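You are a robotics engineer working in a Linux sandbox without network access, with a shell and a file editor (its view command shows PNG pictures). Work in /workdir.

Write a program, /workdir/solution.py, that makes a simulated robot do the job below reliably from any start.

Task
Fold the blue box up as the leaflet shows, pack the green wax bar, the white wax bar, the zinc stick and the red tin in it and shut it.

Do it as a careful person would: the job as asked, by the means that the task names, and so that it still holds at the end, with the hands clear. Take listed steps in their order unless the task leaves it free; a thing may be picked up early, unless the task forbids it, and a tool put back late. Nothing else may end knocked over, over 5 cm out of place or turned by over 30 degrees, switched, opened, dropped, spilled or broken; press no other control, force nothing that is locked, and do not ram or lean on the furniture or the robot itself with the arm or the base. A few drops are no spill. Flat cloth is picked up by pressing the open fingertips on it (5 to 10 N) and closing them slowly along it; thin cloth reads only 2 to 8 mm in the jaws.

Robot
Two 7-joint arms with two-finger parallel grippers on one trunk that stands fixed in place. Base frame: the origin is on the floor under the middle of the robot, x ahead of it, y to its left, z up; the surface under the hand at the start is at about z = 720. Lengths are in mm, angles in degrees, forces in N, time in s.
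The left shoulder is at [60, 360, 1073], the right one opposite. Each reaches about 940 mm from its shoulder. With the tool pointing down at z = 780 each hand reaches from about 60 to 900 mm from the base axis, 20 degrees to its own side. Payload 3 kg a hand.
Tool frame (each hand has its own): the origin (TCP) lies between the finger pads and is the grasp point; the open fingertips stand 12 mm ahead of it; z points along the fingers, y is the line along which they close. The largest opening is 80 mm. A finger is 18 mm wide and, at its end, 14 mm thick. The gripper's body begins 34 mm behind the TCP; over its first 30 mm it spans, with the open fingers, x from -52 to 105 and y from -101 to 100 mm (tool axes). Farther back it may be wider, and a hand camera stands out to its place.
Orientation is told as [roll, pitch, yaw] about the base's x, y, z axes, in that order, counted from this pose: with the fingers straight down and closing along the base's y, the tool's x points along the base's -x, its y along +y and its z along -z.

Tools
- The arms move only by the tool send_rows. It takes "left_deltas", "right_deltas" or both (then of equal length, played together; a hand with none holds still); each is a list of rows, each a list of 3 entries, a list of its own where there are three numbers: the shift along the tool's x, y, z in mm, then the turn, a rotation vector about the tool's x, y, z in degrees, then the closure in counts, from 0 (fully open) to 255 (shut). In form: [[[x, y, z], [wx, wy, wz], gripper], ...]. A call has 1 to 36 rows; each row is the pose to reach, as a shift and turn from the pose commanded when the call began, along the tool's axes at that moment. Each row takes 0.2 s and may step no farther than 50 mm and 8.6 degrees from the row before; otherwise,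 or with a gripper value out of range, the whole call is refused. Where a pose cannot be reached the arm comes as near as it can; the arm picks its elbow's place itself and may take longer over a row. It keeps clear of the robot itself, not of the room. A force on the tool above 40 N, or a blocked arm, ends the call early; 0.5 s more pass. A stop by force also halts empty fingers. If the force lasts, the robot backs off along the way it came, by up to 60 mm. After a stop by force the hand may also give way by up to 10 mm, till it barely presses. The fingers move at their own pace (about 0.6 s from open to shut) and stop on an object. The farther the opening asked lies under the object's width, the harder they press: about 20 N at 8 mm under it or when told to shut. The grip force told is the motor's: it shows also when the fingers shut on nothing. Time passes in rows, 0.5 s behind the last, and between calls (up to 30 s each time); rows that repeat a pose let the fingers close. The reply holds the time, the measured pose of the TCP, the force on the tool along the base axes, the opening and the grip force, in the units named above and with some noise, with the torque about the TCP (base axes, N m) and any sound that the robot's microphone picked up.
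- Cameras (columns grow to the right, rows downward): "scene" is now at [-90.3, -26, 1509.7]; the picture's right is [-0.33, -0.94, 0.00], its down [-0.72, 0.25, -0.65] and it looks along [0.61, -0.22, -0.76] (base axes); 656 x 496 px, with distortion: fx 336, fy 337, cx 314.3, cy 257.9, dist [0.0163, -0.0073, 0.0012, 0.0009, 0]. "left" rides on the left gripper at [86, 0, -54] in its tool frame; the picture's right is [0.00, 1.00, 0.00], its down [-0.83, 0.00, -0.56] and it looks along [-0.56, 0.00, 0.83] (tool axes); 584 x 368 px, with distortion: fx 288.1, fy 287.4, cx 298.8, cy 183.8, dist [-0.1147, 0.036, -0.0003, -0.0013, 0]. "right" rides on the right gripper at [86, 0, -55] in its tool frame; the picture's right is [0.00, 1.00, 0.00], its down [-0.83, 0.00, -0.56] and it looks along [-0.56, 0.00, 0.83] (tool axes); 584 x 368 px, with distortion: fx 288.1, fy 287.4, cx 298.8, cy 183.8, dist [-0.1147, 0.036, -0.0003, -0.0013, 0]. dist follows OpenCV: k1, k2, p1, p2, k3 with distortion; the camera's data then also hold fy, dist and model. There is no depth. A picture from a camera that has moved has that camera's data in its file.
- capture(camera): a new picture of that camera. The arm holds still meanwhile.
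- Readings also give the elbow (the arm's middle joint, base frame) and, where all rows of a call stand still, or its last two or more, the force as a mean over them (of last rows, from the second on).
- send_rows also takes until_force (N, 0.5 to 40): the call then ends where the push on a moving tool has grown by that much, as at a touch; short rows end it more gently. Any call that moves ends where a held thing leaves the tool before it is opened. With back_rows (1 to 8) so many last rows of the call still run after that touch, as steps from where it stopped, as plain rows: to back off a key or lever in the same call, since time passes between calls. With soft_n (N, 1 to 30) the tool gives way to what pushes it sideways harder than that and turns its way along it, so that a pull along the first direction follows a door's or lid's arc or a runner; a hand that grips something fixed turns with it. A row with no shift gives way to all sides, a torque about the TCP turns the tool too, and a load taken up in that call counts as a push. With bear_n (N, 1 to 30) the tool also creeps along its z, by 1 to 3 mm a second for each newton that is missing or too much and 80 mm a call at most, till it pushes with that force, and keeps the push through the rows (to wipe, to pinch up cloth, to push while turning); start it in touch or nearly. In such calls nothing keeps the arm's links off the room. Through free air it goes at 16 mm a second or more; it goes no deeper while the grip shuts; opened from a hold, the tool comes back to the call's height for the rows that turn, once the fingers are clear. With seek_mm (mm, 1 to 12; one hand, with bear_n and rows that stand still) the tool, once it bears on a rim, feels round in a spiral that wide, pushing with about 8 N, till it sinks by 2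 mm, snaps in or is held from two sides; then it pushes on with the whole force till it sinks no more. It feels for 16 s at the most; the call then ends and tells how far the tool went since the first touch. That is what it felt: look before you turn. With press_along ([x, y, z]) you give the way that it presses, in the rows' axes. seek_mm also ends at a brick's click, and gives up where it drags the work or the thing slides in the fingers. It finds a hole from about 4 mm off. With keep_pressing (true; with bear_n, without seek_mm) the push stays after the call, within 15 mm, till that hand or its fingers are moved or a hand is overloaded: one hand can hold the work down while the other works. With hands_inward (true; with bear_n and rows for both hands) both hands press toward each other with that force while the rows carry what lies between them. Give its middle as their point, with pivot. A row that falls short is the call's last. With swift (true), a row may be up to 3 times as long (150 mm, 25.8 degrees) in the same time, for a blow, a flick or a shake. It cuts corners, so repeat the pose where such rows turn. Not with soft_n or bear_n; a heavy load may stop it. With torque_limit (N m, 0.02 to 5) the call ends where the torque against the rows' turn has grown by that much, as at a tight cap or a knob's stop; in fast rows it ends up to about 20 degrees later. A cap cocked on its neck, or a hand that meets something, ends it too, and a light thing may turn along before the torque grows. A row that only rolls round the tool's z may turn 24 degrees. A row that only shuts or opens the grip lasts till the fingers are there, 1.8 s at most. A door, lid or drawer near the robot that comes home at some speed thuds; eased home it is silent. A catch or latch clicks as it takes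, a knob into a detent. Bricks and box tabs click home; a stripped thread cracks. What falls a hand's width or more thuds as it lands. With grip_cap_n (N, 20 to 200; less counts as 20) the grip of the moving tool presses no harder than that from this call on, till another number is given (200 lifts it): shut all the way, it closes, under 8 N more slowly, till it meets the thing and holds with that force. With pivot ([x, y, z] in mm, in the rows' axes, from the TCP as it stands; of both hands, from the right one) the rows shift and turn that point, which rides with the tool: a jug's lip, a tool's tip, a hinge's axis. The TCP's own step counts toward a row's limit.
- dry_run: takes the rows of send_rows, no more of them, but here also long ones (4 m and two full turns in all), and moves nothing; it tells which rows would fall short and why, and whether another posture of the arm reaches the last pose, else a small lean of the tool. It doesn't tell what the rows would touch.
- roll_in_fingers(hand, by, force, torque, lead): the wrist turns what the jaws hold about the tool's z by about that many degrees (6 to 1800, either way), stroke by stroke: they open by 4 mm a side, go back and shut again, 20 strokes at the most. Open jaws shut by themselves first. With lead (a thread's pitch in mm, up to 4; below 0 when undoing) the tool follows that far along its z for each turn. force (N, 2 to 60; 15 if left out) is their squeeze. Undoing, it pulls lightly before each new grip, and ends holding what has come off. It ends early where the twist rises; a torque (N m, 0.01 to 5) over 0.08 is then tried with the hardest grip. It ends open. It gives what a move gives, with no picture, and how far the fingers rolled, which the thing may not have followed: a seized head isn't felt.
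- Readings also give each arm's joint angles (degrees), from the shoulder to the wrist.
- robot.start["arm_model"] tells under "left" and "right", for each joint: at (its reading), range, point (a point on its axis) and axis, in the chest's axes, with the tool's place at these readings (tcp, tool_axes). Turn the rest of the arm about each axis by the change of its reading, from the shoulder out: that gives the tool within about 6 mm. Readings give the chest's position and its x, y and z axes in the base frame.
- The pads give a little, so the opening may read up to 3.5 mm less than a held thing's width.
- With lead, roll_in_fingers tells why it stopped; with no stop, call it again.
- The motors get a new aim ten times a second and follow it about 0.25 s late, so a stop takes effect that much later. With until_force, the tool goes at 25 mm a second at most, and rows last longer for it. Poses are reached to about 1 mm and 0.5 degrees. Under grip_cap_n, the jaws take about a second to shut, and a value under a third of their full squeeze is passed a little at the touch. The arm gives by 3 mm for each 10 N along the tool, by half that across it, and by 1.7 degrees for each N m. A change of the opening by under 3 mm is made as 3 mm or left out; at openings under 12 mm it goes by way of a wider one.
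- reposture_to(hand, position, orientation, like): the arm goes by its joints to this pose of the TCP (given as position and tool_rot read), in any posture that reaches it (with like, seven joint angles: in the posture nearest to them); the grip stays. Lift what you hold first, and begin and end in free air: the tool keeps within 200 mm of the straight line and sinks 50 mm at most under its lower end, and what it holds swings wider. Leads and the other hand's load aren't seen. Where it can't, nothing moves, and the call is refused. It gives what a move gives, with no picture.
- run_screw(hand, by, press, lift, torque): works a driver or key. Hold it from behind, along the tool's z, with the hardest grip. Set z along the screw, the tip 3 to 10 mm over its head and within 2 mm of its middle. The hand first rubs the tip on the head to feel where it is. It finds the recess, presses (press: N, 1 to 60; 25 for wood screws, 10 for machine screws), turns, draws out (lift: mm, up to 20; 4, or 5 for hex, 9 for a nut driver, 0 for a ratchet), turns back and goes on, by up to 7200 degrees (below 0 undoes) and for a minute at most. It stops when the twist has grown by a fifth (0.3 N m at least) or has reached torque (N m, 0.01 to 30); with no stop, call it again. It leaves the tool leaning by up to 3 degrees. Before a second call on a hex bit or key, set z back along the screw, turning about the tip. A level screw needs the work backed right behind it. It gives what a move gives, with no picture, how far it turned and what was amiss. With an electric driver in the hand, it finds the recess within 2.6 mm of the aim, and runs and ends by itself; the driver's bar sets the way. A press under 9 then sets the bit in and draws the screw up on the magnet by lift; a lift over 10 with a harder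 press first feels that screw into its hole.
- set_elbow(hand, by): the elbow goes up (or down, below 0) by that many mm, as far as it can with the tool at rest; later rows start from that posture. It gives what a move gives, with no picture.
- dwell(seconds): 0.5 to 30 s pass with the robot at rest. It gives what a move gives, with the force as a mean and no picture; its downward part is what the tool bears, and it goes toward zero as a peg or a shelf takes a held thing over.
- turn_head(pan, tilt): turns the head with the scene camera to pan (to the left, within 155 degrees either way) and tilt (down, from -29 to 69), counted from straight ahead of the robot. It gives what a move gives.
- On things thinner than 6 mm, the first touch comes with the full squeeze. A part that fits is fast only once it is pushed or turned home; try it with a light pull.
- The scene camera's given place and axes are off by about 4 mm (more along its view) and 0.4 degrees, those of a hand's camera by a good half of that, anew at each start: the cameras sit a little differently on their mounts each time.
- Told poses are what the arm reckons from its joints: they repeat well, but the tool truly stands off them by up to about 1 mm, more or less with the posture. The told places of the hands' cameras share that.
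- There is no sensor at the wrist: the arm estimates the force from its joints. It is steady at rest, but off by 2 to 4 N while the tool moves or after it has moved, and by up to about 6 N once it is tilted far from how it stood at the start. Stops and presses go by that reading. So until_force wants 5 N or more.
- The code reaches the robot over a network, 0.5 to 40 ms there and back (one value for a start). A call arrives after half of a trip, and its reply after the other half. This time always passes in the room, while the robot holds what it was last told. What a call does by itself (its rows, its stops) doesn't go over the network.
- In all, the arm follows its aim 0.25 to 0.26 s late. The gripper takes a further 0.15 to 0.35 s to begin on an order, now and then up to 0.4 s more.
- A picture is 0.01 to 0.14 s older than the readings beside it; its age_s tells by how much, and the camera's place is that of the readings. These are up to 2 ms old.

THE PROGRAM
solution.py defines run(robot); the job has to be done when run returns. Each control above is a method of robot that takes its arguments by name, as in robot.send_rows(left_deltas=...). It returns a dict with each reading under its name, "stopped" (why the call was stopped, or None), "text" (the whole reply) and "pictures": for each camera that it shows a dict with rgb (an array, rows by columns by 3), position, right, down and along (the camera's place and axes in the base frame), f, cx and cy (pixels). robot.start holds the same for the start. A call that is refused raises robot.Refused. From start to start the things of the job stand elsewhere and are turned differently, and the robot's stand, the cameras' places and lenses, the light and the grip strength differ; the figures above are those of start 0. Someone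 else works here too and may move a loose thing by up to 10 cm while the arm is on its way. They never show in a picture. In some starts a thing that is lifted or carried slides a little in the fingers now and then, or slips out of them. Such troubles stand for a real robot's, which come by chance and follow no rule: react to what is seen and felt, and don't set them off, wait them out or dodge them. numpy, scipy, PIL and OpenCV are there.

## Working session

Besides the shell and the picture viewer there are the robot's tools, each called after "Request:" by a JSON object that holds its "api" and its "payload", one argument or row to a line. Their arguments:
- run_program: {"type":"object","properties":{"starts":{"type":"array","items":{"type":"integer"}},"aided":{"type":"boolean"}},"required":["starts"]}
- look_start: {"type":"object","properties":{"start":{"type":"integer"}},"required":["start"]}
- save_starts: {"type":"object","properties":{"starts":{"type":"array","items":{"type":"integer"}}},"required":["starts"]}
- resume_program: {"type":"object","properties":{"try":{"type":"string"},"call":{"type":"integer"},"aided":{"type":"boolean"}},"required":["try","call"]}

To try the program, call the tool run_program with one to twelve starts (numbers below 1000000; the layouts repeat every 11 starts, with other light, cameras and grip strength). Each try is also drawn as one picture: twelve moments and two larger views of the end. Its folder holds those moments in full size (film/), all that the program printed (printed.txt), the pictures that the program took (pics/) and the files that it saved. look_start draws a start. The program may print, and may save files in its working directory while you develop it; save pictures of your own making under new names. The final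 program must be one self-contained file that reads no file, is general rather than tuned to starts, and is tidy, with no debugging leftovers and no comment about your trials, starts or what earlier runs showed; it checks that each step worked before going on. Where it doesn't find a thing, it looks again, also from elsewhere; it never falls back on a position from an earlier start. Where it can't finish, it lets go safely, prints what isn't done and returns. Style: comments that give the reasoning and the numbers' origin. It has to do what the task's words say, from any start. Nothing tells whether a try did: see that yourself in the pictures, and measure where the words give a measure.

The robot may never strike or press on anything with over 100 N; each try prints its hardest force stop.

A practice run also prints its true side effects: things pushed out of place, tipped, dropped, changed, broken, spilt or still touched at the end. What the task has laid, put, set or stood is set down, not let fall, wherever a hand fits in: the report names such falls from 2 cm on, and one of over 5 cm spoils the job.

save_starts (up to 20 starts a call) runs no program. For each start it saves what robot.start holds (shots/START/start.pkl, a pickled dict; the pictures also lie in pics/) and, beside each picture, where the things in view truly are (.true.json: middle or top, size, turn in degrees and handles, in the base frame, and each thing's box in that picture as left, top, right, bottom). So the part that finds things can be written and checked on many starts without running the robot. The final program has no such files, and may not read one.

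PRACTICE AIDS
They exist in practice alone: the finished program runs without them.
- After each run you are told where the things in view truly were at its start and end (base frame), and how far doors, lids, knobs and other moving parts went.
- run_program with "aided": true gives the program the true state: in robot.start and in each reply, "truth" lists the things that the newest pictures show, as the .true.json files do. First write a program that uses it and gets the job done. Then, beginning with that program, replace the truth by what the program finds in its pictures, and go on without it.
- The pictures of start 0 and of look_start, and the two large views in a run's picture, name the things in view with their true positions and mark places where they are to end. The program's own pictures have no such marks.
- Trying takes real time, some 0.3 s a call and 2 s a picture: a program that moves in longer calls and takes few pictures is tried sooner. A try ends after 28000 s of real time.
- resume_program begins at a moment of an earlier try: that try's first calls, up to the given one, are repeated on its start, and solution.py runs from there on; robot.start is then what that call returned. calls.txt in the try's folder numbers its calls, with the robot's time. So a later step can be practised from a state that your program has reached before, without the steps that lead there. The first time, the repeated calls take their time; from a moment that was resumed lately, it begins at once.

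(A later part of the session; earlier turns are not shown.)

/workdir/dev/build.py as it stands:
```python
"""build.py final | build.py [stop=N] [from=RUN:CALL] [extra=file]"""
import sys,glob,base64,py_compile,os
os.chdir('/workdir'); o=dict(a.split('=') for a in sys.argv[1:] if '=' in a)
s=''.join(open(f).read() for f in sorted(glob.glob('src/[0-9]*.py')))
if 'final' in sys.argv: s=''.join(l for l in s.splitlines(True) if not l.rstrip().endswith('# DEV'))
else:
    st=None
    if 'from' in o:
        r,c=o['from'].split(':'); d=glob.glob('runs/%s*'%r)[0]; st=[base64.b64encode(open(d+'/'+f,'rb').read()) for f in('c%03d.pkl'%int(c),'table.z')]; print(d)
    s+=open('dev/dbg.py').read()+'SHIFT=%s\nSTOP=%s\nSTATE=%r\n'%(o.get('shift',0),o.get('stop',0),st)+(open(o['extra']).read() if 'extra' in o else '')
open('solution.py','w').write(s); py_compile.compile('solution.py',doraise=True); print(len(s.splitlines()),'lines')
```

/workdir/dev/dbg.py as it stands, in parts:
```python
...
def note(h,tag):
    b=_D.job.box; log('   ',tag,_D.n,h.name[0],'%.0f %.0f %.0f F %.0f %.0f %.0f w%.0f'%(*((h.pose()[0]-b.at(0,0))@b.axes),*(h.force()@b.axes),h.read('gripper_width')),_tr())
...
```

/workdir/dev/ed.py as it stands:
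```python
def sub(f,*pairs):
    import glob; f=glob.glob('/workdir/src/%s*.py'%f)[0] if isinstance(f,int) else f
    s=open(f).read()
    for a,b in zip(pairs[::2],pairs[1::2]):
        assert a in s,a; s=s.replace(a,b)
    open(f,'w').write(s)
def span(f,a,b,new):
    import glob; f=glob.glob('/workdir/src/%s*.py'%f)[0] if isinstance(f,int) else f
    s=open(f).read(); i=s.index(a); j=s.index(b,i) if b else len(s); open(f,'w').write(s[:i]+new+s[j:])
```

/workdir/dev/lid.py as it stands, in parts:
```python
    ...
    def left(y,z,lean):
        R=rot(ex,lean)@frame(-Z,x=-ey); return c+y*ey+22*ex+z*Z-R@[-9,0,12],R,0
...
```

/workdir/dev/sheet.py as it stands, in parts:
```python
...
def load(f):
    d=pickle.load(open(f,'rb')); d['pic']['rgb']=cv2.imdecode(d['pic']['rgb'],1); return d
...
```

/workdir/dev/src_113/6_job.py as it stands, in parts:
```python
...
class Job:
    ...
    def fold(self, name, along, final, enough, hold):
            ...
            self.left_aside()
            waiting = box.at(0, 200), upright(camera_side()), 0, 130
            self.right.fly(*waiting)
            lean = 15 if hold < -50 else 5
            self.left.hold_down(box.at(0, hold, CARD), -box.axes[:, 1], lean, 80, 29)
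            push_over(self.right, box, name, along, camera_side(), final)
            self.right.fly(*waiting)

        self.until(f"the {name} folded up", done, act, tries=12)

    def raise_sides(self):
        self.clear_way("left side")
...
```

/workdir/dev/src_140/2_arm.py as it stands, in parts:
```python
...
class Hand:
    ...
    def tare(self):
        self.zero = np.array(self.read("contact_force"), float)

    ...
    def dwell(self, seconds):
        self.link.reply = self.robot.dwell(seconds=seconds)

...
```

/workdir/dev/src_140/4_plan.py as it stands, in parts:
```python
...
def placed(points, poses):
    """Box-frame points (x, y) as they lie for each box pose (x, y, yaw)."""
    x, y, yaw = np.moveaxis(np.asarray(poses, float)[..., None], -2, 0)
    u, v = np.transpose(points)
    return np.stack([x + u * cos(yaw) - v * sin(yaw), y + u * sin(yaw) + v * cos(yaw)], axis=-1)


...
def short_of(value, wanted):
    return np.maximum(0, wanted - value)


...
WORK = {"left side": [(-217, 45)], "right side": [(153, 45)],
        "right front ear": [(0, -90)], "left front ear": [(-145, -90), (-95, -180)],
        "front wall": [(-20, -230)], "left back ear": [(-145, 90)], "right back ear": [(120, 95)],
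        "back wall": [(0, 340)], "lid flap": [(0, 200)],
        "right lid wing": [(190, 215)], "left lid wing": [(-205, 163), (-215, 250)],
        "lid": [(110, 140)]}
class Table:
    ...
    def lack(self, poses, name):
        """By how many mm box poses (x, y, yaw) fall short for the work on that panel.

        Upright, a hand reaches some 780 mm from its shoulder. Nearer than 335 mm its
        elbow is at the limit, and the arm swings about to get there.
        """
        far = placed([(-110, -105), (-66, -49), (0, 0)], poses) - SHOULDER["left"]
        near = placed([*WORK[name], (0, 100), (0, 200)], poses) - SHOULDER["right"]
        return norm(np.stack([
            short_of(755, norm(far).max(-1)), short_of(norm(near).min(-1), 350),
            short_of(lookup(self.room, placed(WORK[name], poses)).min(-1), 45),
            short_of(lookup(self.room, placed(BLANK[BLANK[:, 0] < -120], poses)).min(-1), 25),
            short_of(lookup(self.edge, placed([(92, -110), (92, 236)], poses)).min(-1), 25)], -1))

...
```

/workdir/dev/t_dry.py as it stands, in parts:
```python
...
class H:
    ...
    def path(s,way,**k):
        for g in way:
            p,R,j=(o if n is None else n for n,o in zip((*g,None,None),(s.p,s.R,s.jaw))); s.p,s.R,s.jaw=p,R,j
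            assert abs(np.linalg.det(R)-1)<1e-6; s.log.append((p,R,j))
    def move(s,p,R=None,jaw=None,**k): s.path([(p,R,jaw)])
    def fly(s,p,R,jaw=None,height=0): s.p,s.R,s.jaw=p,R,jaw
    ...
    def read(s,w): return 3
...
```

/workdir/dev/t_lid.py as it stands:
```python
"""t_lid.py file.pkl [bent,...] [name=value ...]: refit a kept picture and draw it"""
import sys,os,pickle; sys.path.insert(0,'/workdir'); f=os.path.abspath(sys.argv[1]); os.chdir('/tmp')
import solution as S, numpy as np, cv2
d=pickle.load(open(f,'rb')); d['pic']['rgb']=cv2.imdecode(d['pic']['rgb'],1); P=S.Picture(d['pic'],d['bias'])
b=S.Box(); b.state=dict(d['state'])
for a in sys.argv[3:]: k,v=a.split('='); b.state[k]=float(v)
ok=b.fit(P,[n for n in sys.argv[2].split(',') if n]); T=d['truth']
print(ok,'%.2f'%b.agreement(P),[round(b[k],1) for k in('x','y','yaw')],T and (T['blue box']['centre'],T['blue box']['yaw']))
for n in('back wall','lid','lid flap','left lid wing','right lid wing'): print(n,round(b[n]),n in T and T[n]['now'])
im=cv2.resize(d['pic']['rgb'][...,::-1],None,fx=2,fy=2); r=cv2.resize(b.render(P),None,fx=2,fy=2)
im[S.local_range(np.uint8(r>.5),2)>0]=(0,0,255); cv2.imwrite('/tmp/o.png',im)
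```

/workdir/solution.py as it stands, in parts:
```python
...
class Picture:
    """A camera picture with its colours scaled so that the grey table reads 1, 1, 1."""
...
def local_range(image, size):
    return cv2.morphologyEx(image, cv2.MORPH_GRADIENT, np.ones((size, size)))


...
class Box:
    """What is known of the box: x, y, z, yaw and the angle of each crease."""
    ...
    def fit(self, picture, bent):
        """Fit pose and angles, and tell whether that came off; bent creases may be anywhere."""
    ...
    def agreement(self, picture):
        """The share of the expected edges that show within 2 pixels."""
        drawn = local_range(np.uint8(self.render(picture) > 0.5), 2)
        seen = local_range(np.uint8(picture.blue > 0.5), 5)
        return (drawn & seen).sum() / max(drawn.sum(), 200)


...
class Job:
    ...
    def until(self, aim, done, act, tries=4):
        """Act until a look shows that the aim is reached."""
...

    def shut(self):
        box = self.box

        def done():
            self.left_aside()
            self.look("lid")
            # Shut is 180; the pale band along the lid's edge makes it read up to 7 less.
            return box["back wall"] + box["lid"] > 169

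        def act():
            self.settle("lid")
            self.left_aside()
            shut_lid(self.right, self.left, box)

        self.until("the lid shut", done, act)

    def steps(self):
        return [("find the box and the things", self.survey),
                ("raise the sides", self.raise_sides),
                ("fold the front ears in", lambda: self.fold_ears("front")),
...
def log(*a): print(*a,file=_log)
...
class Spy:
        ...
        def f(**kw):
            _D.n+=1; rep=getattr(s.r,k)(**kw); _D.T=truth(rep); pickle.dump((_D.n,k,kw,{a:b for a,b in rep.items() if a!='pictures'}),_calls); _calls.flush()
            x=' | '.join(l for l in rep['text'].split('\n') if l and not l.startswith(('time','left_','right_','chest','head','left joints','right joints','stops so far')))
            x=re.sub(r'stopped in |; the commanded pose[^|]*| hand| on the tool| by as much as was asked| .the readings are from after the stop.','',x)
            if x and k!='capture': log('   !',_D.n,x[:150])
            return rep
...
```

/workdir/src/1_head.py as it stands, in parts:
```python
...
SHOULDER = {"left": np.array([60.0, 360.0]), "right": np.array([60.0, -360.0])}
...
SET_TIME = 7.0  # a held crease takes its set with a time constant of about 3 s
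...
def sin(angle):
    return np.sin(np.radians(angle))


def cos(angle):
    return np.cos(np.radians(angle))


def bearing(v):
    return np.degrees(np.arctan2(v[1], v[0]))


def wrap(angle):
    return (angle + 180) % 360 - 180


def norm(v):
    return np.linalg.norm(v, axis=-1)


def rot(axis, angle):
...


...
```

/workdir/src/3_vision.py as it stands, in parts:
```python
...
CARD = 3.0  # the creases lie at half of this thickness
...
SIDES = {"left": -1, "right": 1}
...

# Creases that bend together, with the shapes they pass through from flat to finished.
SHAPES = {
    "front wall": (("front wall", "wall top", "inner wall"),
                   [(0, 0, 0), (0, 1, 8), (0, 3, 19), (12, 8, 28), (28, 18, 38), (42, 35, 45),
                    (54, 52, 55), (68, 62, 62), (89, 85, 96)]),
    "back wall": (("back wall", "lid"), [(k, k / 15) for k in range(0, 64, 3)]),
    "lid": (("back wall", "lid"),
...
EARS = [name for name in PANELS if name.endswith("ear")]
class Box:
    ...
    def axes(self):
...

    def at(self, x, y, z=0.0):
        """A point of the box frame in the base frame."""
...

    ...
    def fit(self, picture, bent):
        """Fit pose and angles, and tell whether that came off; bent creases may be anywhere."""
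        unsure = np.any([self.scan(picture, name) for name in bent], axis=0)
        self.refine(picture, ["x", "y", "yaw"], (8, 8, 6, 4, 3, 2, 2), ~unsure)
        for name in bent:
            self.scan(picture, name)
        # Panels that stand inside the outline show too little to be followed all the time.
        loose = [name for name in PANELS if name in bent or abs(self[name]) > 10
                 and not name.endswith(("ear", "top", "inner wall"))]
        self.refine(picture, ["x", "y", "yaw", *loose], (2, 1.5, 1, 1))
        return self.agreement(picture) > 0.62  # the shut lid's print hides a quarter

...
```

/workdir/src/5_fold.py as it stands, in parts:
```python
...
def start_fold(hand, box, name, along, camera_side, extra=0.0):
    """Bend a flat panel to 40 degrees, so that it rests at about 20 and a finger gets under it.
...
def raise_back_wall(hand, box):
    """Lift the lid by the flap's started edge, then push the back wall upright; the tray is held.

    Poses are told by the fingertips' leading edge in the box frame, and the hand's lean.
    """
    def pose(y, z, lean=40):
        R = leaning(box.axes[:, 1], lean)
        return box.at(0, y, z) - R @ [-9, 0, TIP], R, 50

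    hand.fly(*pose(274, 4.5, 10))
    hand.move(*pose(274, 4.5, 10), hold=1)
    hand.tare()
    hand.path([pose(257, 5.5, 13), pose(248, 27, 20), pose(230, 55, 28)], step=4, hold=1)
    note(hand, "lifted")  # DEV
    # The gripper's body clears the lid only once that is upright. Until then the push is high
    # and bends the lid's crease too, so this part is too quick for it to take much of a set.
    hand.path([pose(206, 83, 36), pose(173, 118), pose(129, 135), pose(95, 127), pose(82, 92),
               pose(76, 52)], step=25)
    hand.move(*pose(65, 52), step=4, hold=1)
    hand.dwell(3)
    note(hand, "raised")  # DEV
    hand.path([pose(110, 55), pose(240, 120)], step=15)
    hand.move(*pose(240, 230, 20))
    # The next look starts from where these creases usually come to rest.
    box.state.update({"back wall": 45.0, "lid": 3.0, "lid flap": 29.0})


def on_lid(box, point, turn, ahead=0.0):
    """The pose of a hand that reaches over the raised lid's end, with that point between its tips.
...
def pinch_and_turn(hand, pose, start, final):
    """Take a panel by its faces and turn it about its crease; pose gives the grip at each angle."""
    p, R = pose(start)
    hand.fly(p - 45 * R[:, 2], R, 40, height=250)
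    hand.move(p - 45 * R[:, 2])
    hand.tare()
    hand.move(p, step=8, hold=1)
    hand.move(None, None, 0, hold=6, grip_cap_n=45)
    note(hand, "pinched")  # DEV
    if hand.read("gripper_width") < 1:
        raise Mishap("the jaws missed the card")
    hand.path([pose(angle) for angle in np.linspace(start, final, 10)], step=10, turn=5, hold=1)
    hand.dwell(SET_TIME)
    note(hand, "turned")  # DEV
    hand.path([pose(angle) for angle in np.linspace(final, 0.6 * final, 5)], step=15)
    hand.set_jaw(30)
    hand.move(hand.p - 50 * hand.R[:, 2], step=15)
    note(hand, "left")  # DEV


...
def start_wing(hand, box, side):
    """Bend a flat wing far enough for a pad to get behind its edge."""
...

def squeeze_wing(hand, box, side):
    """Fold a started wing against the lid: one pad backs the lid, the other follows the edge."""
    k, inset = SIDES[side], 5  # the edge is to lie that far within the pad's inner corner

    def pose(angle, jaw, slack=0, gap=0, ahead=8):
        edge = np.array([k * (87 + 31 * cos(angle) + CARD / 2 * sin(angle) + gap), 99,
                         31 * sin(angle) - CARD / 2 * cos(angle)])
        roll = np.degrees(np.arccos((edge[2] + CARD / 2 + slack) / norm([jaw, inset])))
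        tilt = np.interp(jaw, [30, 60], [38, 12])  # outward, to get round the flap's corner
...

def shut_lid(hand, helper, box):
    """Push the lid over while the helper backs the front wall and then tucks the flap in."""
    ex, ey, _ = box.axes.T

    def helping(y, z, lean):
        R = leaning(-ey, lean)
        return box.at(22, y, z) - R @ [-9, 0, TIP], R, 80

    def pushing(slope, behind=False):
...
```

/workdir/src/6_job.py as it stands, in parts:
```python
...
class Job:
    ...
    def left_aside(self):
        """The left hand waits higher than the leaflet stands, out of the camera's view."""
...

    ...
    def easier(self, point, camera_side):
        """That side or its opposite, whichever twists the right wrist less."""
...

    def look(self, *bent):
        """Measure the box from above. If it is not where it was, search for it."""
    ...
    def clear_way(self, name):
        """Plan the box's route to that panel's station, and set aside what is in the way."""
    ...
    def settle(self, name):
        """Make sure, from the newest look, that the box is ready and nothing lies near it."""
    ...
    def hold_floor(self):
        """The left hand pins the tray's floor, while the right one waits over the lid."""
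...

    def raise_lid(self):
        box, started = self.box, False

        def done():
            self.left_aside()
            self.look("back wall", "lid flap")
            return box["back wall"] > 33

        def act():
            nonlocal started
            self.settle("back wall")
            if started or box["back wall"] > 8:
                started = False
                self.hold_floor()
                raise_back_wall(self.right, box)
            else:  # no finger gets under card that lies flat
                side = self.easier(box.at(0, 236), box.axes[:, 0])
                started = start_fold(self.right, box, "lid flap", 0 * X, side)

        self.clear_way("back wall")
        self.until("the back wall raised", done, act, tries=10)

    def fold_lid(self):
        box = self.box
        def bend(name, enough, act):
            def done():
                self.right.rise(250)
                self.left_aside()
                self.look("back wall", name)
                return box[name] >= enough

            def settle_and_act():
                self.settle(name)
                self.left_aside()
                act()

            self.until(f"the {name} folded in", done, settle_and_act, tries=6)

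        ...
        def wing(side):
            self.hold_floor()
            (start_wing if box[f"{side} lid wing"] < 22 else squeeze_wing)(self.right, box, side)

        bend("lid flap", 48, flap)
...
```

View /tmp/o.png

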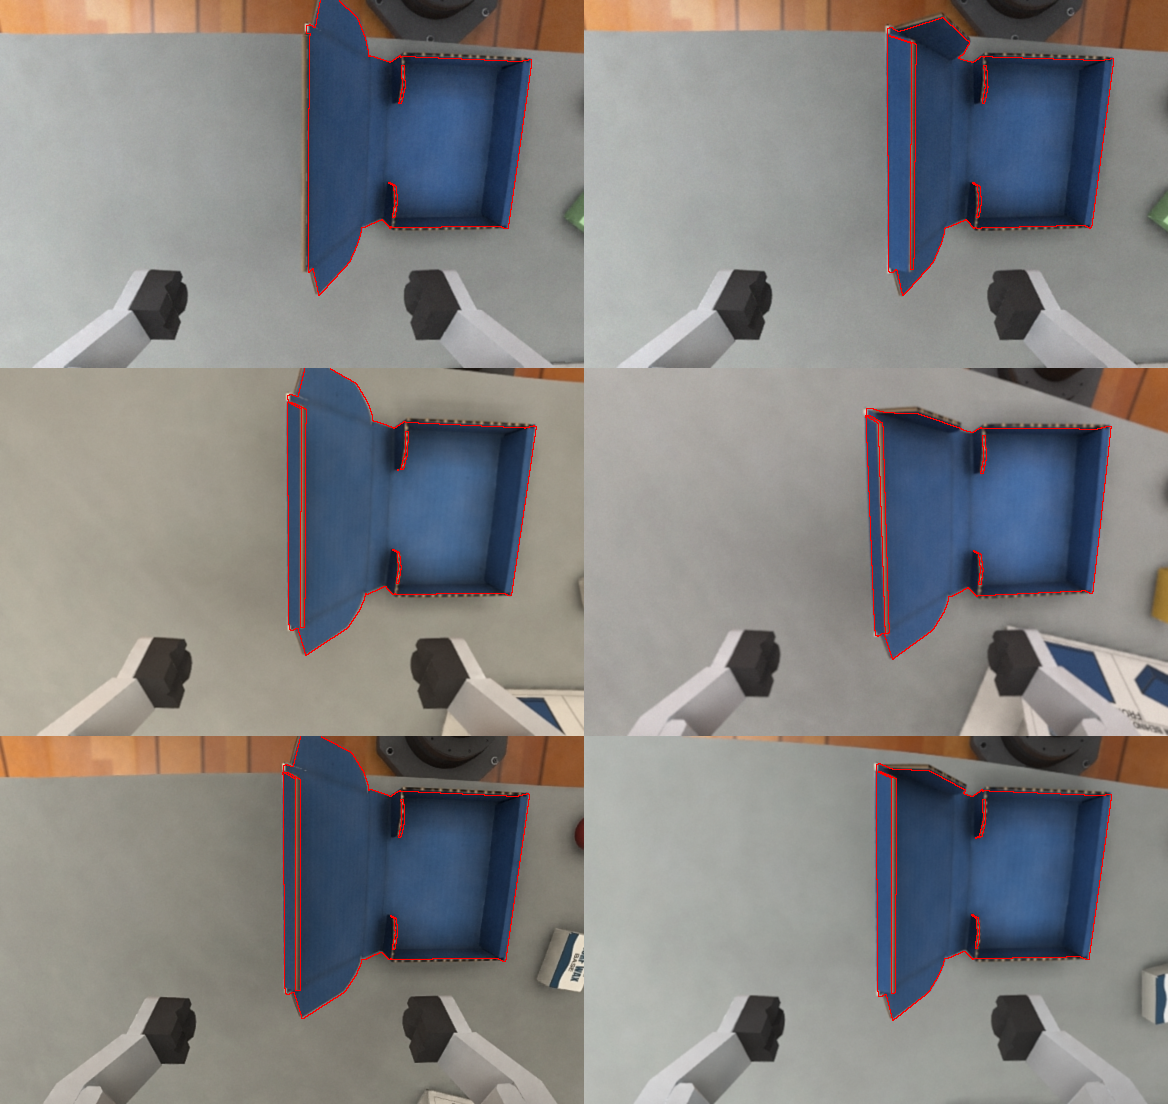

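```bash
cd /workdir && cp -r src dev/src_141 && cat > /tmp/e3.py <<'E'
exec(open('dev/ed.py').read())
span(3,'''    "back wall": (("back wall", "lid"), [(k, k / 15)''','''}
EARS''','''    "back wall": (("back wall", "lid"), OPEN),
    "lid": (("back wall", "lid"),
            [*OPEN, *((45, k) for k in range(27, 48, 3)), *((k, k + 3) for k in range(46, 90, 2))]),
''')
sub(3,'''# Creases that bend together, with the shapes they pass through from flat to finished.
''','''# Creases that bend together, with the shapes they pass through from flat to finished.
# Once it has stood upright, the back wall rests at 45 degrees under the lid's weight.
OPEN = [*((k, 0) for k in range(0, 45, 3)), *((45, k) for k in range(0, 25, 2))]
''','''        # Panels that stand inside the outline show too little to be followed all the time.
''','''        # Creases that barely change the outline are not followed all the time.
''','''name.endswith(("ear", "top", "inner wall"))]''','''name.endswith(("ear", "top", "inner wall", "lid"))]''')
sub(4,'''"left lid wing": [(-205, 163), (-215, 250)],''','''"left lid wing": [(-205, 163), (-215, 250), (-222, 323)],''',
'''        near = placed([*WORK[name], (0, 100), (0, 200)], poses) - SHOULDER["right"]
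        return norm(np.stack([
            short_of(755, norm(far).max(-1)), short_of(norm(near).min(-1), 350),
''','''        right = norm(placed([*WORK[name], (0, 100), (0, 200)], poses) - SHOULDER["right"])
        return norm(np.stack([
            short_of(755, left.max(-1)), short_of(765, right.max(-1)), short_of(right.min(-1), 350),
''','''        far = placed([(-110, -105), (-66, -49), (0, 0)], poses) - SHOULDER["left"]
''','''        left = norm(placed([(-110, -105), (-66, -49), (0, 0)], poses) - SHOULDER["left"])
''')
span(5,'def squeeze_wing(','def shut_lid(','''def squeeze_wing(hand, holder, box, side):
    """Fold a started wing against the lid: one pad backs the lid, the other follows the edge."""
    k, inset = SIDES[side], 5  # the edge is to lie that far within the pad's inner corner
    origin, yaw, (p0, R0) = box.at(0, 0), box["yaw"], holder.pose()

    def pose(angle, jaw, slack=0, gap=0, ahead=8):
        edge = np.array([k * (87 + 31 * cos(angle) + CARD / 2 * sin(angle) + gap), 99,
                         31 * sin(angle) - CARD / 2 * cos(angle)])
        roll = np.degrees(np.arccos((edge[2] + CARD / 2 + slack) / norm([jaw, inset])))
        tilt = np.interp(jaw, [30, 60], [38, 12])  # outward, to get round the flap's corner
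        turn = rot(-k * Z, tilt) @ rot(k * Y, roll - bearing([jaw, inset]))
        return *on_lid(box, edge + turn @ [k * (9 - inset), 0, -jaw / 2], turn, ahead), jaw

    def go(*key, **options):
        # The push may slide the box, which draws the holding hand most of the way along.
        p, R = holder.pose()
        x, y, _ = origin + 1.2 * (p - p0)
        box.state.update(x=x, y=y, yaw=yaw + 1.2 * wrap(bearing(R[:, 1]) - bearing(R0[:, 1])))
        hand.move(*pose(*key), **options)

    # Once the lid leans on the rear pad, its place is known better than any picture tells.
    p, R, jaw = pose(20, 80, gap=10, ahead=-7)
    hand.fly(p - 60 * R[:, 2], R, jaw, height=250)
    hand.move(p - 60 * R[:, 2])
    hand.tare()  # DEV
    hand.path([(p,), pose(20, 80, gap=10)], step=8, hold=1)
    note(hand, "straddled")  # DEV
    # Until the wing is upright it would jam between the pads, so the rear one stands off.
    for angle, slack in ((30, 0), (50, 0), (68, 4), (90, 5), (108, 5), (118, 6), (124, 7)):
        go(angle, 80, slack, step=2.5, turn=2)
    go(124, 80, 7, hold=12)
    note(hand, "pushed")  # DEV
    hand.path([pose(90, 80, 5), pose(40, 80), pose(40, 60)[:2]], step=6)
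    for angle, jaw in ((45, 60), (62, 60), (80, 60), (96, 55), (110, 48), (123, 40), (136, 31),
                       (148, 22), (159, 14)):
        go(angle, jaw, step=5, turn=4, hold=2, grip_cap_n=20)
        note(hand, "sq%d" % angle)  # DEV
    hand.dwell(SET_TIME)
    note(hand, "squeezed")  # DEV
    for angle, jaw in ((136, 31), (105, 50), (55, 62)):
        go(angle, jaw, step=4, turn=6, hold=1)
    hand.move(*pose(55, 62, ahead=-4), step=8)
    hand.move(hand.p - 70 * hand.R[:, 2], step=15)
    note(hand, "left")  # DEV


''')
sub(5,'''    hand.move(p - 45 * R[:, 2])
    hand.tare()
''','''    hand.move(p - 45 * R[:, 2])
    hand.tare()  # DEV
''','''    hand.move(*pose(274, 4.5, 10), hold=1)
    hand.tare()
''','''    hand.move(*pose(274, 4.5, 10), hold=1)
    hand.tare()  # DEV
''')
span(6,'    def raise_lid(self):','''        self.clear_way("back wall")''','''    def raise_lid(self):
        """No finger gets under card that lies flat, so the flap's edge is lifted a little first."""
        box, starts = self.box, 2

        def done():
            self.left_aside()
            self.look("back wall", "lid flap")
            return box["back wall"] > 33

        def act():
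            nonlocal starts
            self.settle("back wall")
            if starts and box["back wall"] < 8 and box["lid flap"] < 19:
                side = self.easier(box.at(0, 236), box.axes[:, 0])
                held = start_fold(self.right, box, "lid flap", 0 * X, side)
                starts = 0 if held else starts - 1
                return
            starts = 2
            self.hold_floor()
            raise_back_wall(self.right, box)

''')
sub(6,'''            (start_wing if box[f"{side} lid wing"] < 22 else squeeze_wing)(self.right, box, side)
''','''            if box[f"{side} lid wing"] < 22:
                start_wing(self.right, box, side)
            else:
                squeeze_wing(self.right, self.left, box, side)
''','''done, act, tries=10)

    def fold_lid''','''done, act, tries=12)

    def fold_lid''','settle_and_act, tries=6)','settle_and_act, tries=8)')
E
python3 /tmp/e3.py && python3 dev/build.py && awk 'length>100' src/*.py | grep -v DEV; cat dev/t_dry.py | tail -15; cat dev/t_plan2.py
```

```text
2023 lines
        for g in way:
            p,R,j=(o if n is None else n for n,o in zip((*g,None,None),(s.p,s.R,s.jaw))); s.p,s.R,s.jaw=p,R,j
            assert abs(np.linalg.det(R)-1)<1e-6; s.log.append((p,R,j))
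    def move(s,p,R=None,jaw=None,**k): s.path([(p,R,jaw)])
    def fly(s,p,R,jaw=None,height=0): s.p,s.R,s.jaw=p,R,jaw
    def set_jaw(s,j,**k): s.jaw=j; return 3
    def read(s,w): return 3
    def pose(s): return s.p,s.R
    def force(s): return np.zeros(3)
    def __getattr__(s,k): return lambda *a,**k:None
b=S.Box(); b.state.update({'back wall':45,'lid':10,'lid flap':20})
for f,a in((S.raise_back_wall,()),(S.fold_flap,()),(S.start_wing,('right',)),(S.squeeze_wing,('right',)),(S.squeeze_wing,('left',))):
    h=H(); f(h,b,*a); print(f.__name__,a)
    if len(sys.argv)>1:
      for p,R,j in h.log[::2]: print('  ',np.round(p+12*R[:,2]-[0,0,720]),np.round(-100*R[:,2]),np.round(100*R[:,1]),round(j))
import sys,time,pickle,os; sys.path.insert(0,'dev'); from sheet import *
import final_126 as old
for f in ('1_head','2_arm','3_vision','4_plan'): exec(open('src/%s.py'%f).read())
np.set_printoptions(suppress=True,precision=0)
from kin import Arm
if not os.path.exists('/tmp/tabs.pkl'):
  mk=lambda:[Thing("green wax bar",(75,48,24),"green"),Thing("white wax bar",(75,48,24),"white"),Thing("zinc stick",(70,27,26),"yellow"),Thing("red tin",(48,48,22),"red")]
  class Rb: start={}
  for h,q,p in(('left',[-65.9,-26.3,-2.7,150.2,-1.5,56.2,-27.6],[200,720,1040]),('right',[-70.4,-13.5,-1.2,143.3,-0.3,50.1,-31.5],[200,-780,1010])):
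    Rb.start.update({h+'_position':p,h+'_tool_rot':[0,0,0],h+'_gripper_width':80,h+'_elbow':Arm(h).fk(q)[2][3]})
  F={}; out={}
  for f in sorted(glob.glob('runs/067_*/d*_scene.pkl')+glob.glob('runs/0[789]*/d00*_scene.pkl')+glob.glob('runs/1*/d00*_scene.pkl')):
    if load(f)['truth']: F[int(f.split('start')[1].split('/')[0])%11]=f
  for k,f in sorted(F.items()):
    d=load(f); P=Picture(d['pic']); b=Box(); b.search(P,180); b.refine(P,['x','y','yaw'],(2,2,1,1)); th=mk()
    tb=d['truth']['blue box']['centre']; P=Picture(d['pic'],[tb[0]-b['x'],tb[1]-b['y'],0]); b.state.update(x=tb[0],y=tb[1]); T=Table(P,hidden_by_arms(P,Link(Rb)),b)
    for t in th: t.spot(P,T,T.room>0)
    T.set_apart([t for t in th if t.place is not None]); out[k]=(T.edge,T.room,d['truth'].get('leaflet'))
  pickle.dump(out,open('/tmp/tabs.pkl','wb'))
for k,(e,r,lf) in pickle.load(open('/tmp/tabs.pkl','rb')).items():
  print(k,lf and (lf['centre'],lf['yaw'],lf.get('size')))
  for C in (old.Table,Table):
    T=C.__new__(C); T.edge,T.room=e,r; S=T.choose_stations(); s='';last=None
    for n,p in S.items():
        if last is None or (p!=last).any(): s+=' %s@%s'%(p,''.join(w[0] for w in n.split()))
        if T.lack(p,n)>1: s+=' %s%.0f'%(''.join(w[0] for w in n.split()),T.lack(p,n))
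        last=p
    print('   ',s)
```

```bash
cd /workdir && sed -i 's/h=H(); f(h,b,\*a)/h=H(); f(h,*([H()] if f is S.squeeze_wing else []),b,*a)/' dev/t_dry.py && python3 dev/t_dry.py && python3 dev/t_plan2.py; python3 - <<'E'
import sys,os,pickle; sys.path.insert(0,'/workdir'); os.chdir('/tmp')
import solution as S, numpy as np, cv2, glob,re
for s in (276,277,279,280,281,284):
    L=open(f'/workdir/runs/141_start{s}/log.txt').read().split('##### shut')[1]; out=str(s)
    for c in re.findall(r'look (\d+)',L):
        d=pickle.load(open(f'/workdir/runs/141_start{s}/d{c}_hand.pkl','rb')); d['pic']['rgb']=cv2.imdecode(d['pic']['rgb'],1); P=S.Picture(d['pic'],d['bias'])
        b=S.Box(); b.state=dict(d['state']); ok=b.fit(P,['lid']); T=d['truth']
        out+=f" || {c} {b.agreement(P):.2f} dxy {b['x']-T['blue box']['centre'][0]:.1f} {b['y']-T['blue box']['centre'][1]:.1f} "+' '.join(f"{k}{b[n]:.0f}/{T[n]['now'] if n in T else -99:.0f}" for k,n in zip('BL',('back wall','lid')))
    print(out)
E
```

```text
raise_back_wall ()
fold_flap ()
start_wing ('right',)
squeeze_wing ('right',)
squeeze_wing ('left',)
0 None
     [ 545. -210.  191.]@ls
     [ 540. -200.  191.]@ls rlw4 llw3
1 None
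     [ 515. -240.  182.]@ls [ 510. -130.  179.]@rs [ 515. -240.  191.]@lfe lfe18 [ 515. -240.  185.]@fw rbe6 [ 520. -240.  188.]@rlw rlw1 llw1 lf1 bw1
     [ 515. -240.  182.]@ls [ 510. -130.  179.]@rs [ 515. -240.  191.]@lfe lfe18 [ 515. -240.  185.]@fw rbe6 [ 525. -230.  194.]@rlw rlw6 llw7 l6
2 None
     [ 540. -200.  194.]@ls
     [ 540. -200.  191.]@ls rlw4 llw3
3 None
     [ 540. -220.  194.]@ls rs2 [ 530. -230.  194.]@lfe
     [ 525. -220.  194.]@ls [ 545. -210.  191.]@rs [ 525. -220.  194.]@lfe llw3
4 None
     [ 475. -210.  176.]@ls [ 535. -170.  185.]@rs [ 500. -130.  176.]@llw [ 535. -170.  185.]@bw
     [ 475. -210.  176.]@ls [ 535. -180.  194.]@rs [ 525. -210.  194.]@lbe rlw1 [ 500. -130.  176.]@llw [ 535. -190.  194.]@l
5 None
     [ 550. -220.  191.]@ls ls17 rs17 rfe17 lfe22 fw17 lbe17 rbe17 rlw17 llw17 lf17 bw17
     [ 550. -220.  191.]@ls ls17 rs17 rfe17 lfe22 fw17 lbe17 rbe17 bw17 lf17 rlw17 llw23 l17
6 None
     [ 565. -190.  188.]@ls
     [ 575. -180.  185.]@ls rlw2 [ 585. -150.  182.]@llw
7 None
     [ 550. -200.  194.]@ls
     [ 550. -160.  191.]@ls rlw2 [ 585. -150.  182.]@llw
8 None
     [ 540. -200.  194.]@ls
     [ 540. -200.  191.]@ls rlw4 llw3
9 None
     [ 465. -260.  179.]@ls [ 505. -130.  176.]@rs [ 500. -250.  194.]@lfe rbe3
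     [ 465. -260.  179.]@ls [ 505. -130.  176.]@rs [ 500. -250.  194.]@lfe rbe3 rlw10
10 None
     [ 555. -200.  191.]@ls
     [ 550. -170.  191.]@ls [ 585. -150.  182.]@llw
276 || 772 0.94 dxy 0.2 1.4 B36/44 L13/5 || 795 0.75 dxy 1.2 1.7 B86/87 L92/94
277 || 731 0.81 dxy 2.7 3.2 B36/44 L8/3 || 754 0.78 dxy 2.0 0.4 B87/87 L90/94
279 || 888 0.95 dxy 1.1 -0.7 B44/44 L5/7 || 911 0.94 dxy 0.3 1.7 B86/87 L93/94
280 || 762 0.83 dxy 1.8 0.5 B42/45 L13/11 || 785 0.93 dxy 0.8 1.4 B86/87 L92/94
281 || 780 0.69 dxy -0.5 0.4 B38/45 L21/13 || 803 0.92 dxy 0.9 0.3 B87/87 L91/94
284 || 721 0.78 dxy 1.3 0.6 B46/45 L0/7 || 744 0.76 dxy 0.9 -1.6 B89/87 L88/93
```

```bash
cd /workdir && cat > /tmp/e4.py <<'E'
exec(open('dev/ed.py').read())
sub(4,'short_of(765, right','short_of(778, right')
sub(5,'''    hand.fly(p - 45 * R[:, 2], R, 40, height=250)
    hand.move(p - 45 * R[:, 2])
''','''    with suppress(OutOfReach):  # the arm is most stretched where it only lines up
        hand.fly(p - 45 * R[:, 2], R, 40, height=250)
    with suppress(OutOfReach):
        hand.move(p - 45 * R[:, 2], R)
''','''    hand.move(p, step=8, hold=1)
    hand.move(None, None, 0, hold=6, grip_cap_n=45)''','''    hand.move(p, R, step=8, hold=1)
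    hand.move(None, None, 0, hold=6, grip_cap_n=45)''')
E
python3 /tmp/e4.py && python3 dev/build.py && python3 dev/t_plan2.py | awk 'NR%3==0'; for s in 276 277 278 279 280 281 282 284; do echo -n "$s: "; sed -n '/##### pack/,$p' runs/141_start$s/log.txt | grep "^look" | awk '{printf "%s ",$3}'; echo; done;  python3 dev/t_lid.py runs/141_start281/d780_hand.pkl lid; cp /tmp/o.png /tmp/o1.png;  python3 dev/t_lid.py runs/141_start277/d731_hand.pkl lid; python3 -c "
import cv2,numpy as np;cv2.imwrite('/tmp/o.png',cv2.resize(np.vstack([cv2.imread('/tmp/o1.png'),cv2.imread('/tmp/o.png')]),None,fx=.75,fy=.75))"
```

```text
2025 lines
     [ 545. -210.  191.]@ls
     [ 515. -240.  182.]@ls [ 510. -130.  179.]@rs [ 515. -240.  191.]@lfe lfe18 [ 515. -240.  185.]@fw rbe6 [ 525. -230.  194.]@rlw rlw6 llw6 l6
     [ 545. -210.  191.]@ls
     [ 535. -220.  194.]@ls rs7 lfe8
     [ 475. -210.  176.]@ls [ 535. -180.  194.]@rs [ 525. -210.  194.]@lbe rlw1 [ 500. -130.  176.]@llw [ 535. -190.  194.]@l
     [ 550. -220.  191.]@ls ls17 rs17 rfe17 lfe22 fw17 lbe17 rbe17 bw17 lf17 rlw17 llw17 l17
     [ 565. -180.  188.]@ls
     [ 565. -170.  188.]@ls
     [ 545. -210.  191.]@ls
     [ 465. -260.  179.]@ls [ 505. -130.  176.]@rs [ 500. -250.  194.]@lfe rbe3 rlw10
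     [ 565. -180.  188.]@ls
276: a0.90 a0.90 a0.92 a0.92 a0.94 a0.92 a0.93 a0.92 a0.93 a0.93 a0.95 a0.87 
277: a0.94 a0.95 a0.95 a0.93 a0.95 a0.94 a0.95 a0.94 a0.96 a0.94 a0.94 a0.95 a0.95 a0.96 a0.87 
278: a0.93 a0.91 a0.91 a0.91 a0.92 a0.92 a0.91 a0.93 a0.92 a0.92 a0.94 a0.88 
279: a0.96 a0.96 a0.96 a0.95 a0.96 a0.97 a0.95 a0.96 a0.96 a0.95 a0.96 a0.96 a0.97 a0.93 
280: a0.93 a0.94 a0.95 a0.94 a0.95 a0.95 a0.95 a0.95 a0.94 a0.95 a0.94 a0.69 
281: a0.67 a0.64 a0.64 a0.65 a0.63 a0.65 a0.63 a0.64 a0.64 a0.64 a0.90 a0.76 
282: a0.96 a0.95 a0.96 a0.96 a0.96 a0.96 a0.96 a0.96 a0.95 a0.95 a0.96 a0.80 
284: a0.92 a0.93 a0.94 a0.92 a0.91 a0.94 a0.93 a0.92 a0.91 a0.92 a0.92 a0.83 
True 0.69 [np.float64(572.5), np.float64(-195.6), np.float64(-172.1)] ([573.0, -196.0, 721.0], -172.0)
back wall 38 45.1
lid 21 13.1
lid flap 73 57.7
left lid wing 96 97.4
right lid wing 95 96.9
True 0.81 [np.float64(535.7), np.float64(-202.8), np.float64(-167.8)] ([533.0, -206.0, 721.0], -168.0)
back wall 36 44.2
lid 8 2.7
lid flap 59 58.9
left lid wing 91 90.2
right lid wing 95 94.8
```

View /tmp/o.png

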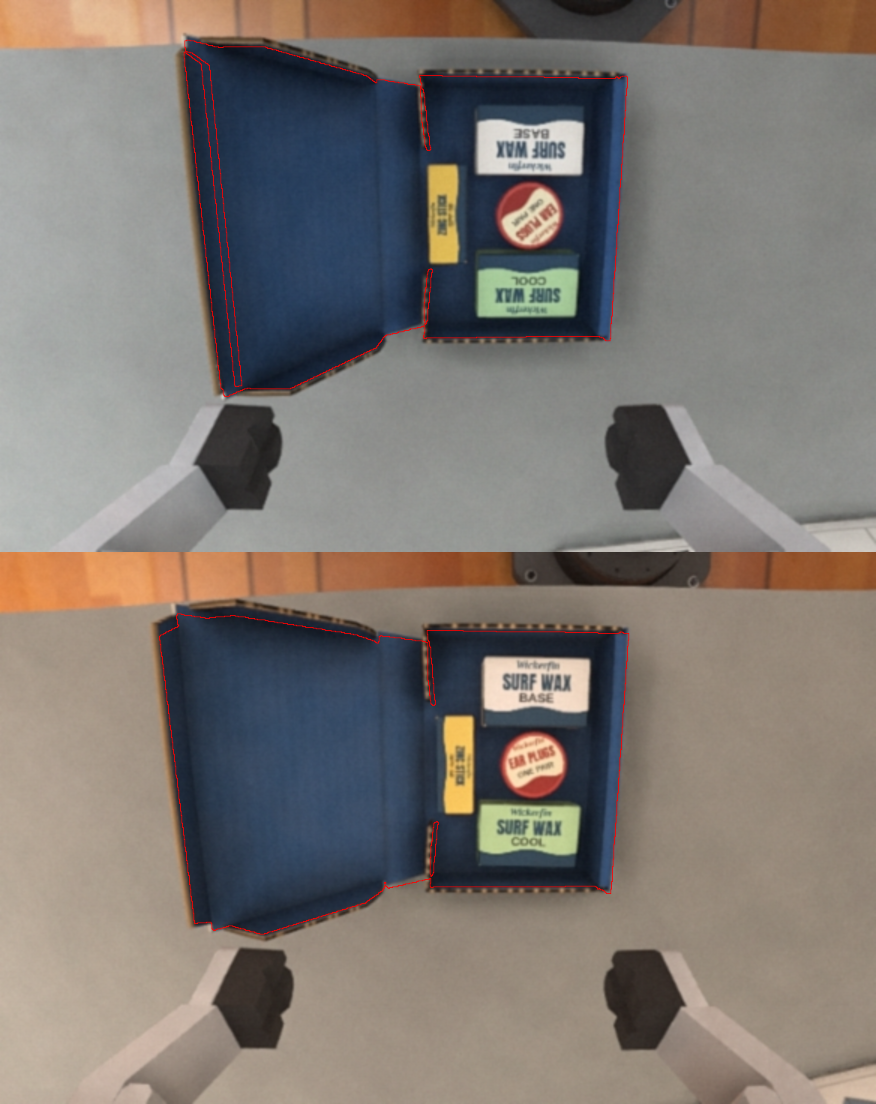

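```bash
cd /workdir && cat > dev/t_shut.py <<'E'
import sys,os,pickle; sys.path.insert(0,'/workdir'); os.chdir('/tmp')
import solution as S, numpy as np, cv2, glob,re
from multiprocessing import Pool
cv2.setNumThreads(1)
def one(f):
    L=open(f+'/log.txt').read().split('##### shut'); out=f[-3:]
    for c in re.findall(r'look (\d+)',L[1]) if len(L)>1 else []:
        d=pickle.load(open(f'{f}/d{c}_hand.pkl','rb')); d['pic']['rgb']=cv2.imdecode(d['pic']['rgb'],1); P=S.Picture(d['pic'],d['bias'])
        b=S.Box(); b.state=dict(d['state']); T=d['truth']; R=b.refine; tr=[]
        def ref(p,n,bl,t=True):
            R(p,n,bl,t); tr.append(f"({b['x']-T['blue box']['centre'][0]:.1f} {b['y']-T['blue box']['centre'][1]:.1f} {S.wrap(b['yaw']-T['blue box']['yaw']):.0f} n{(S.local_range(np.uint8(P.blue>.5),2)&t).sum()})")
        b.refine=ref; ok=b.fit(P,['lid'])
        out+=f" || {c} {b.agreement(P):.2f} {''.join(tr)} "+' '.join(f"{k}{b[n]:.0f}/{T[n]['now'] if n in T else -99:.0f}" for k,n in zip('BL',('back wall','lid')))
    return out
with Pool(2) as p: print('\n'.join(p.map(one,sorted(glob.glob('/workdir/runs/%s*'%sys.argv[1])))))
E
python3 dev/t_shut.py 141; grep -n '"back wall": ((' -A3 dev/final_126.py
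```

```text
275
276 || 772 0.94 (2.0 3.5 -0 n516)(0.2 1.4 -0 n2586) B36/44 L13/5 || 795 0.75 (1.0 1.9 -0 n518)(1.2 1.7 0 n2266) B86/87 L92/94
277 || 731 0.81 (4.8 6.0 1 n46)(2.7 3.2 0 n2236) B36/44 L8/3 || 754 0.78 (1.0 0.9 -1 n37)(2.0 0.4 -0 n1824) B87/87 L90/94
278 || 853 0.94 (1.9 -1.2 -0 n603)(0.8 -0.9 -1 n2675) B38/45 L14/7 || 876 0.91 (1.1 0.2 -0 n572)(1.5 -0.9 0 n2369) B88/87 L91/93
279 || 888 0.95 (1.7 0.6 1 n893)(1.1 -0.7 0 n3540) B44/44 L5/7 || 911 0.94 (1.0 3.0 1 n883)(0.3 1.7 0 n2949) B86/87 L93/94
280 || 762 0.83 (2.7 1.8 2 n352)(1.8 0.5 0 n2694) B42/45 L13/11 || 785 0.93 (2.1 0.3 2 n331)(0.8 1.4 1 n2277) B86/87 L92/94
281 || 780 0.69 (0.7 0.4 0 n147)(-0.5 0.4 -0 n2348) B38/45 L21/13 || 803 0.92 (1.4 1.2 1 n33)(0.9 0.3 -0 n1928) B87/87 L91/94
282 || 807 0.95 (-1.4 -5.1 -2 n64)(-0.2 -1.6 -0 n2270) B46/44 L3/5 || 830 0.79 (1.9 0.6 1 n68)(0.3 1.6 1 n1890) B87/87 L88/94
283
284 || 721 0.78 (2.0 2.6 2 n448)(1.3 0.6 -0 n2793) B46/45 L0/7 || 744 0.76 (-0.0 4.4 -1 n464)(0.9 -1.6 0 n2321) B89/87 L88/93
285
361:    "back wall": (("back wall", "lid"),
362-                  [*((k, 0) for k in range(0, 54, 3)), *((54, k) for k in range(0, 57, 3)),
363-                   *((k, k + 3) for k in range(54, 90, 2))]),
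364-}
```

```bash
cd /workdir && cat > /tmp/e5.py <<'E'
exec(open('dev/ed.py').read())
span(6,'    def shut(self):','''        self.until("the lid shut"''','''    def shut(self):
        box, pushed = self.box, False

        def done():
            self.left_aside()
            if pushed:
                self.look("lid")
            # Shut is 180; the pale band along the lid's edge makes it read up to 7 less.
            return box["back wall"] + box["lid"] > 169

        def act():
            nonlocal pushed
            self.look()
            self.settle("lid")
            self.left_aside()
            pushed = True
            shut_lid(self.right, self.left, box)

''')
E
python3 /tmp/e5.py && python3 dev/build.py && python3 dev/t_dry.py && python3 -m pyflakes solution.py 2>&1 | head -5
```

```text
2029 lines
raise_back_wall ()
fold_flap ()
start_wing ('right',)
squeeze_wing ('right',)
squeeze_wing ('left',)
python3.13: No module named pyflakes
```

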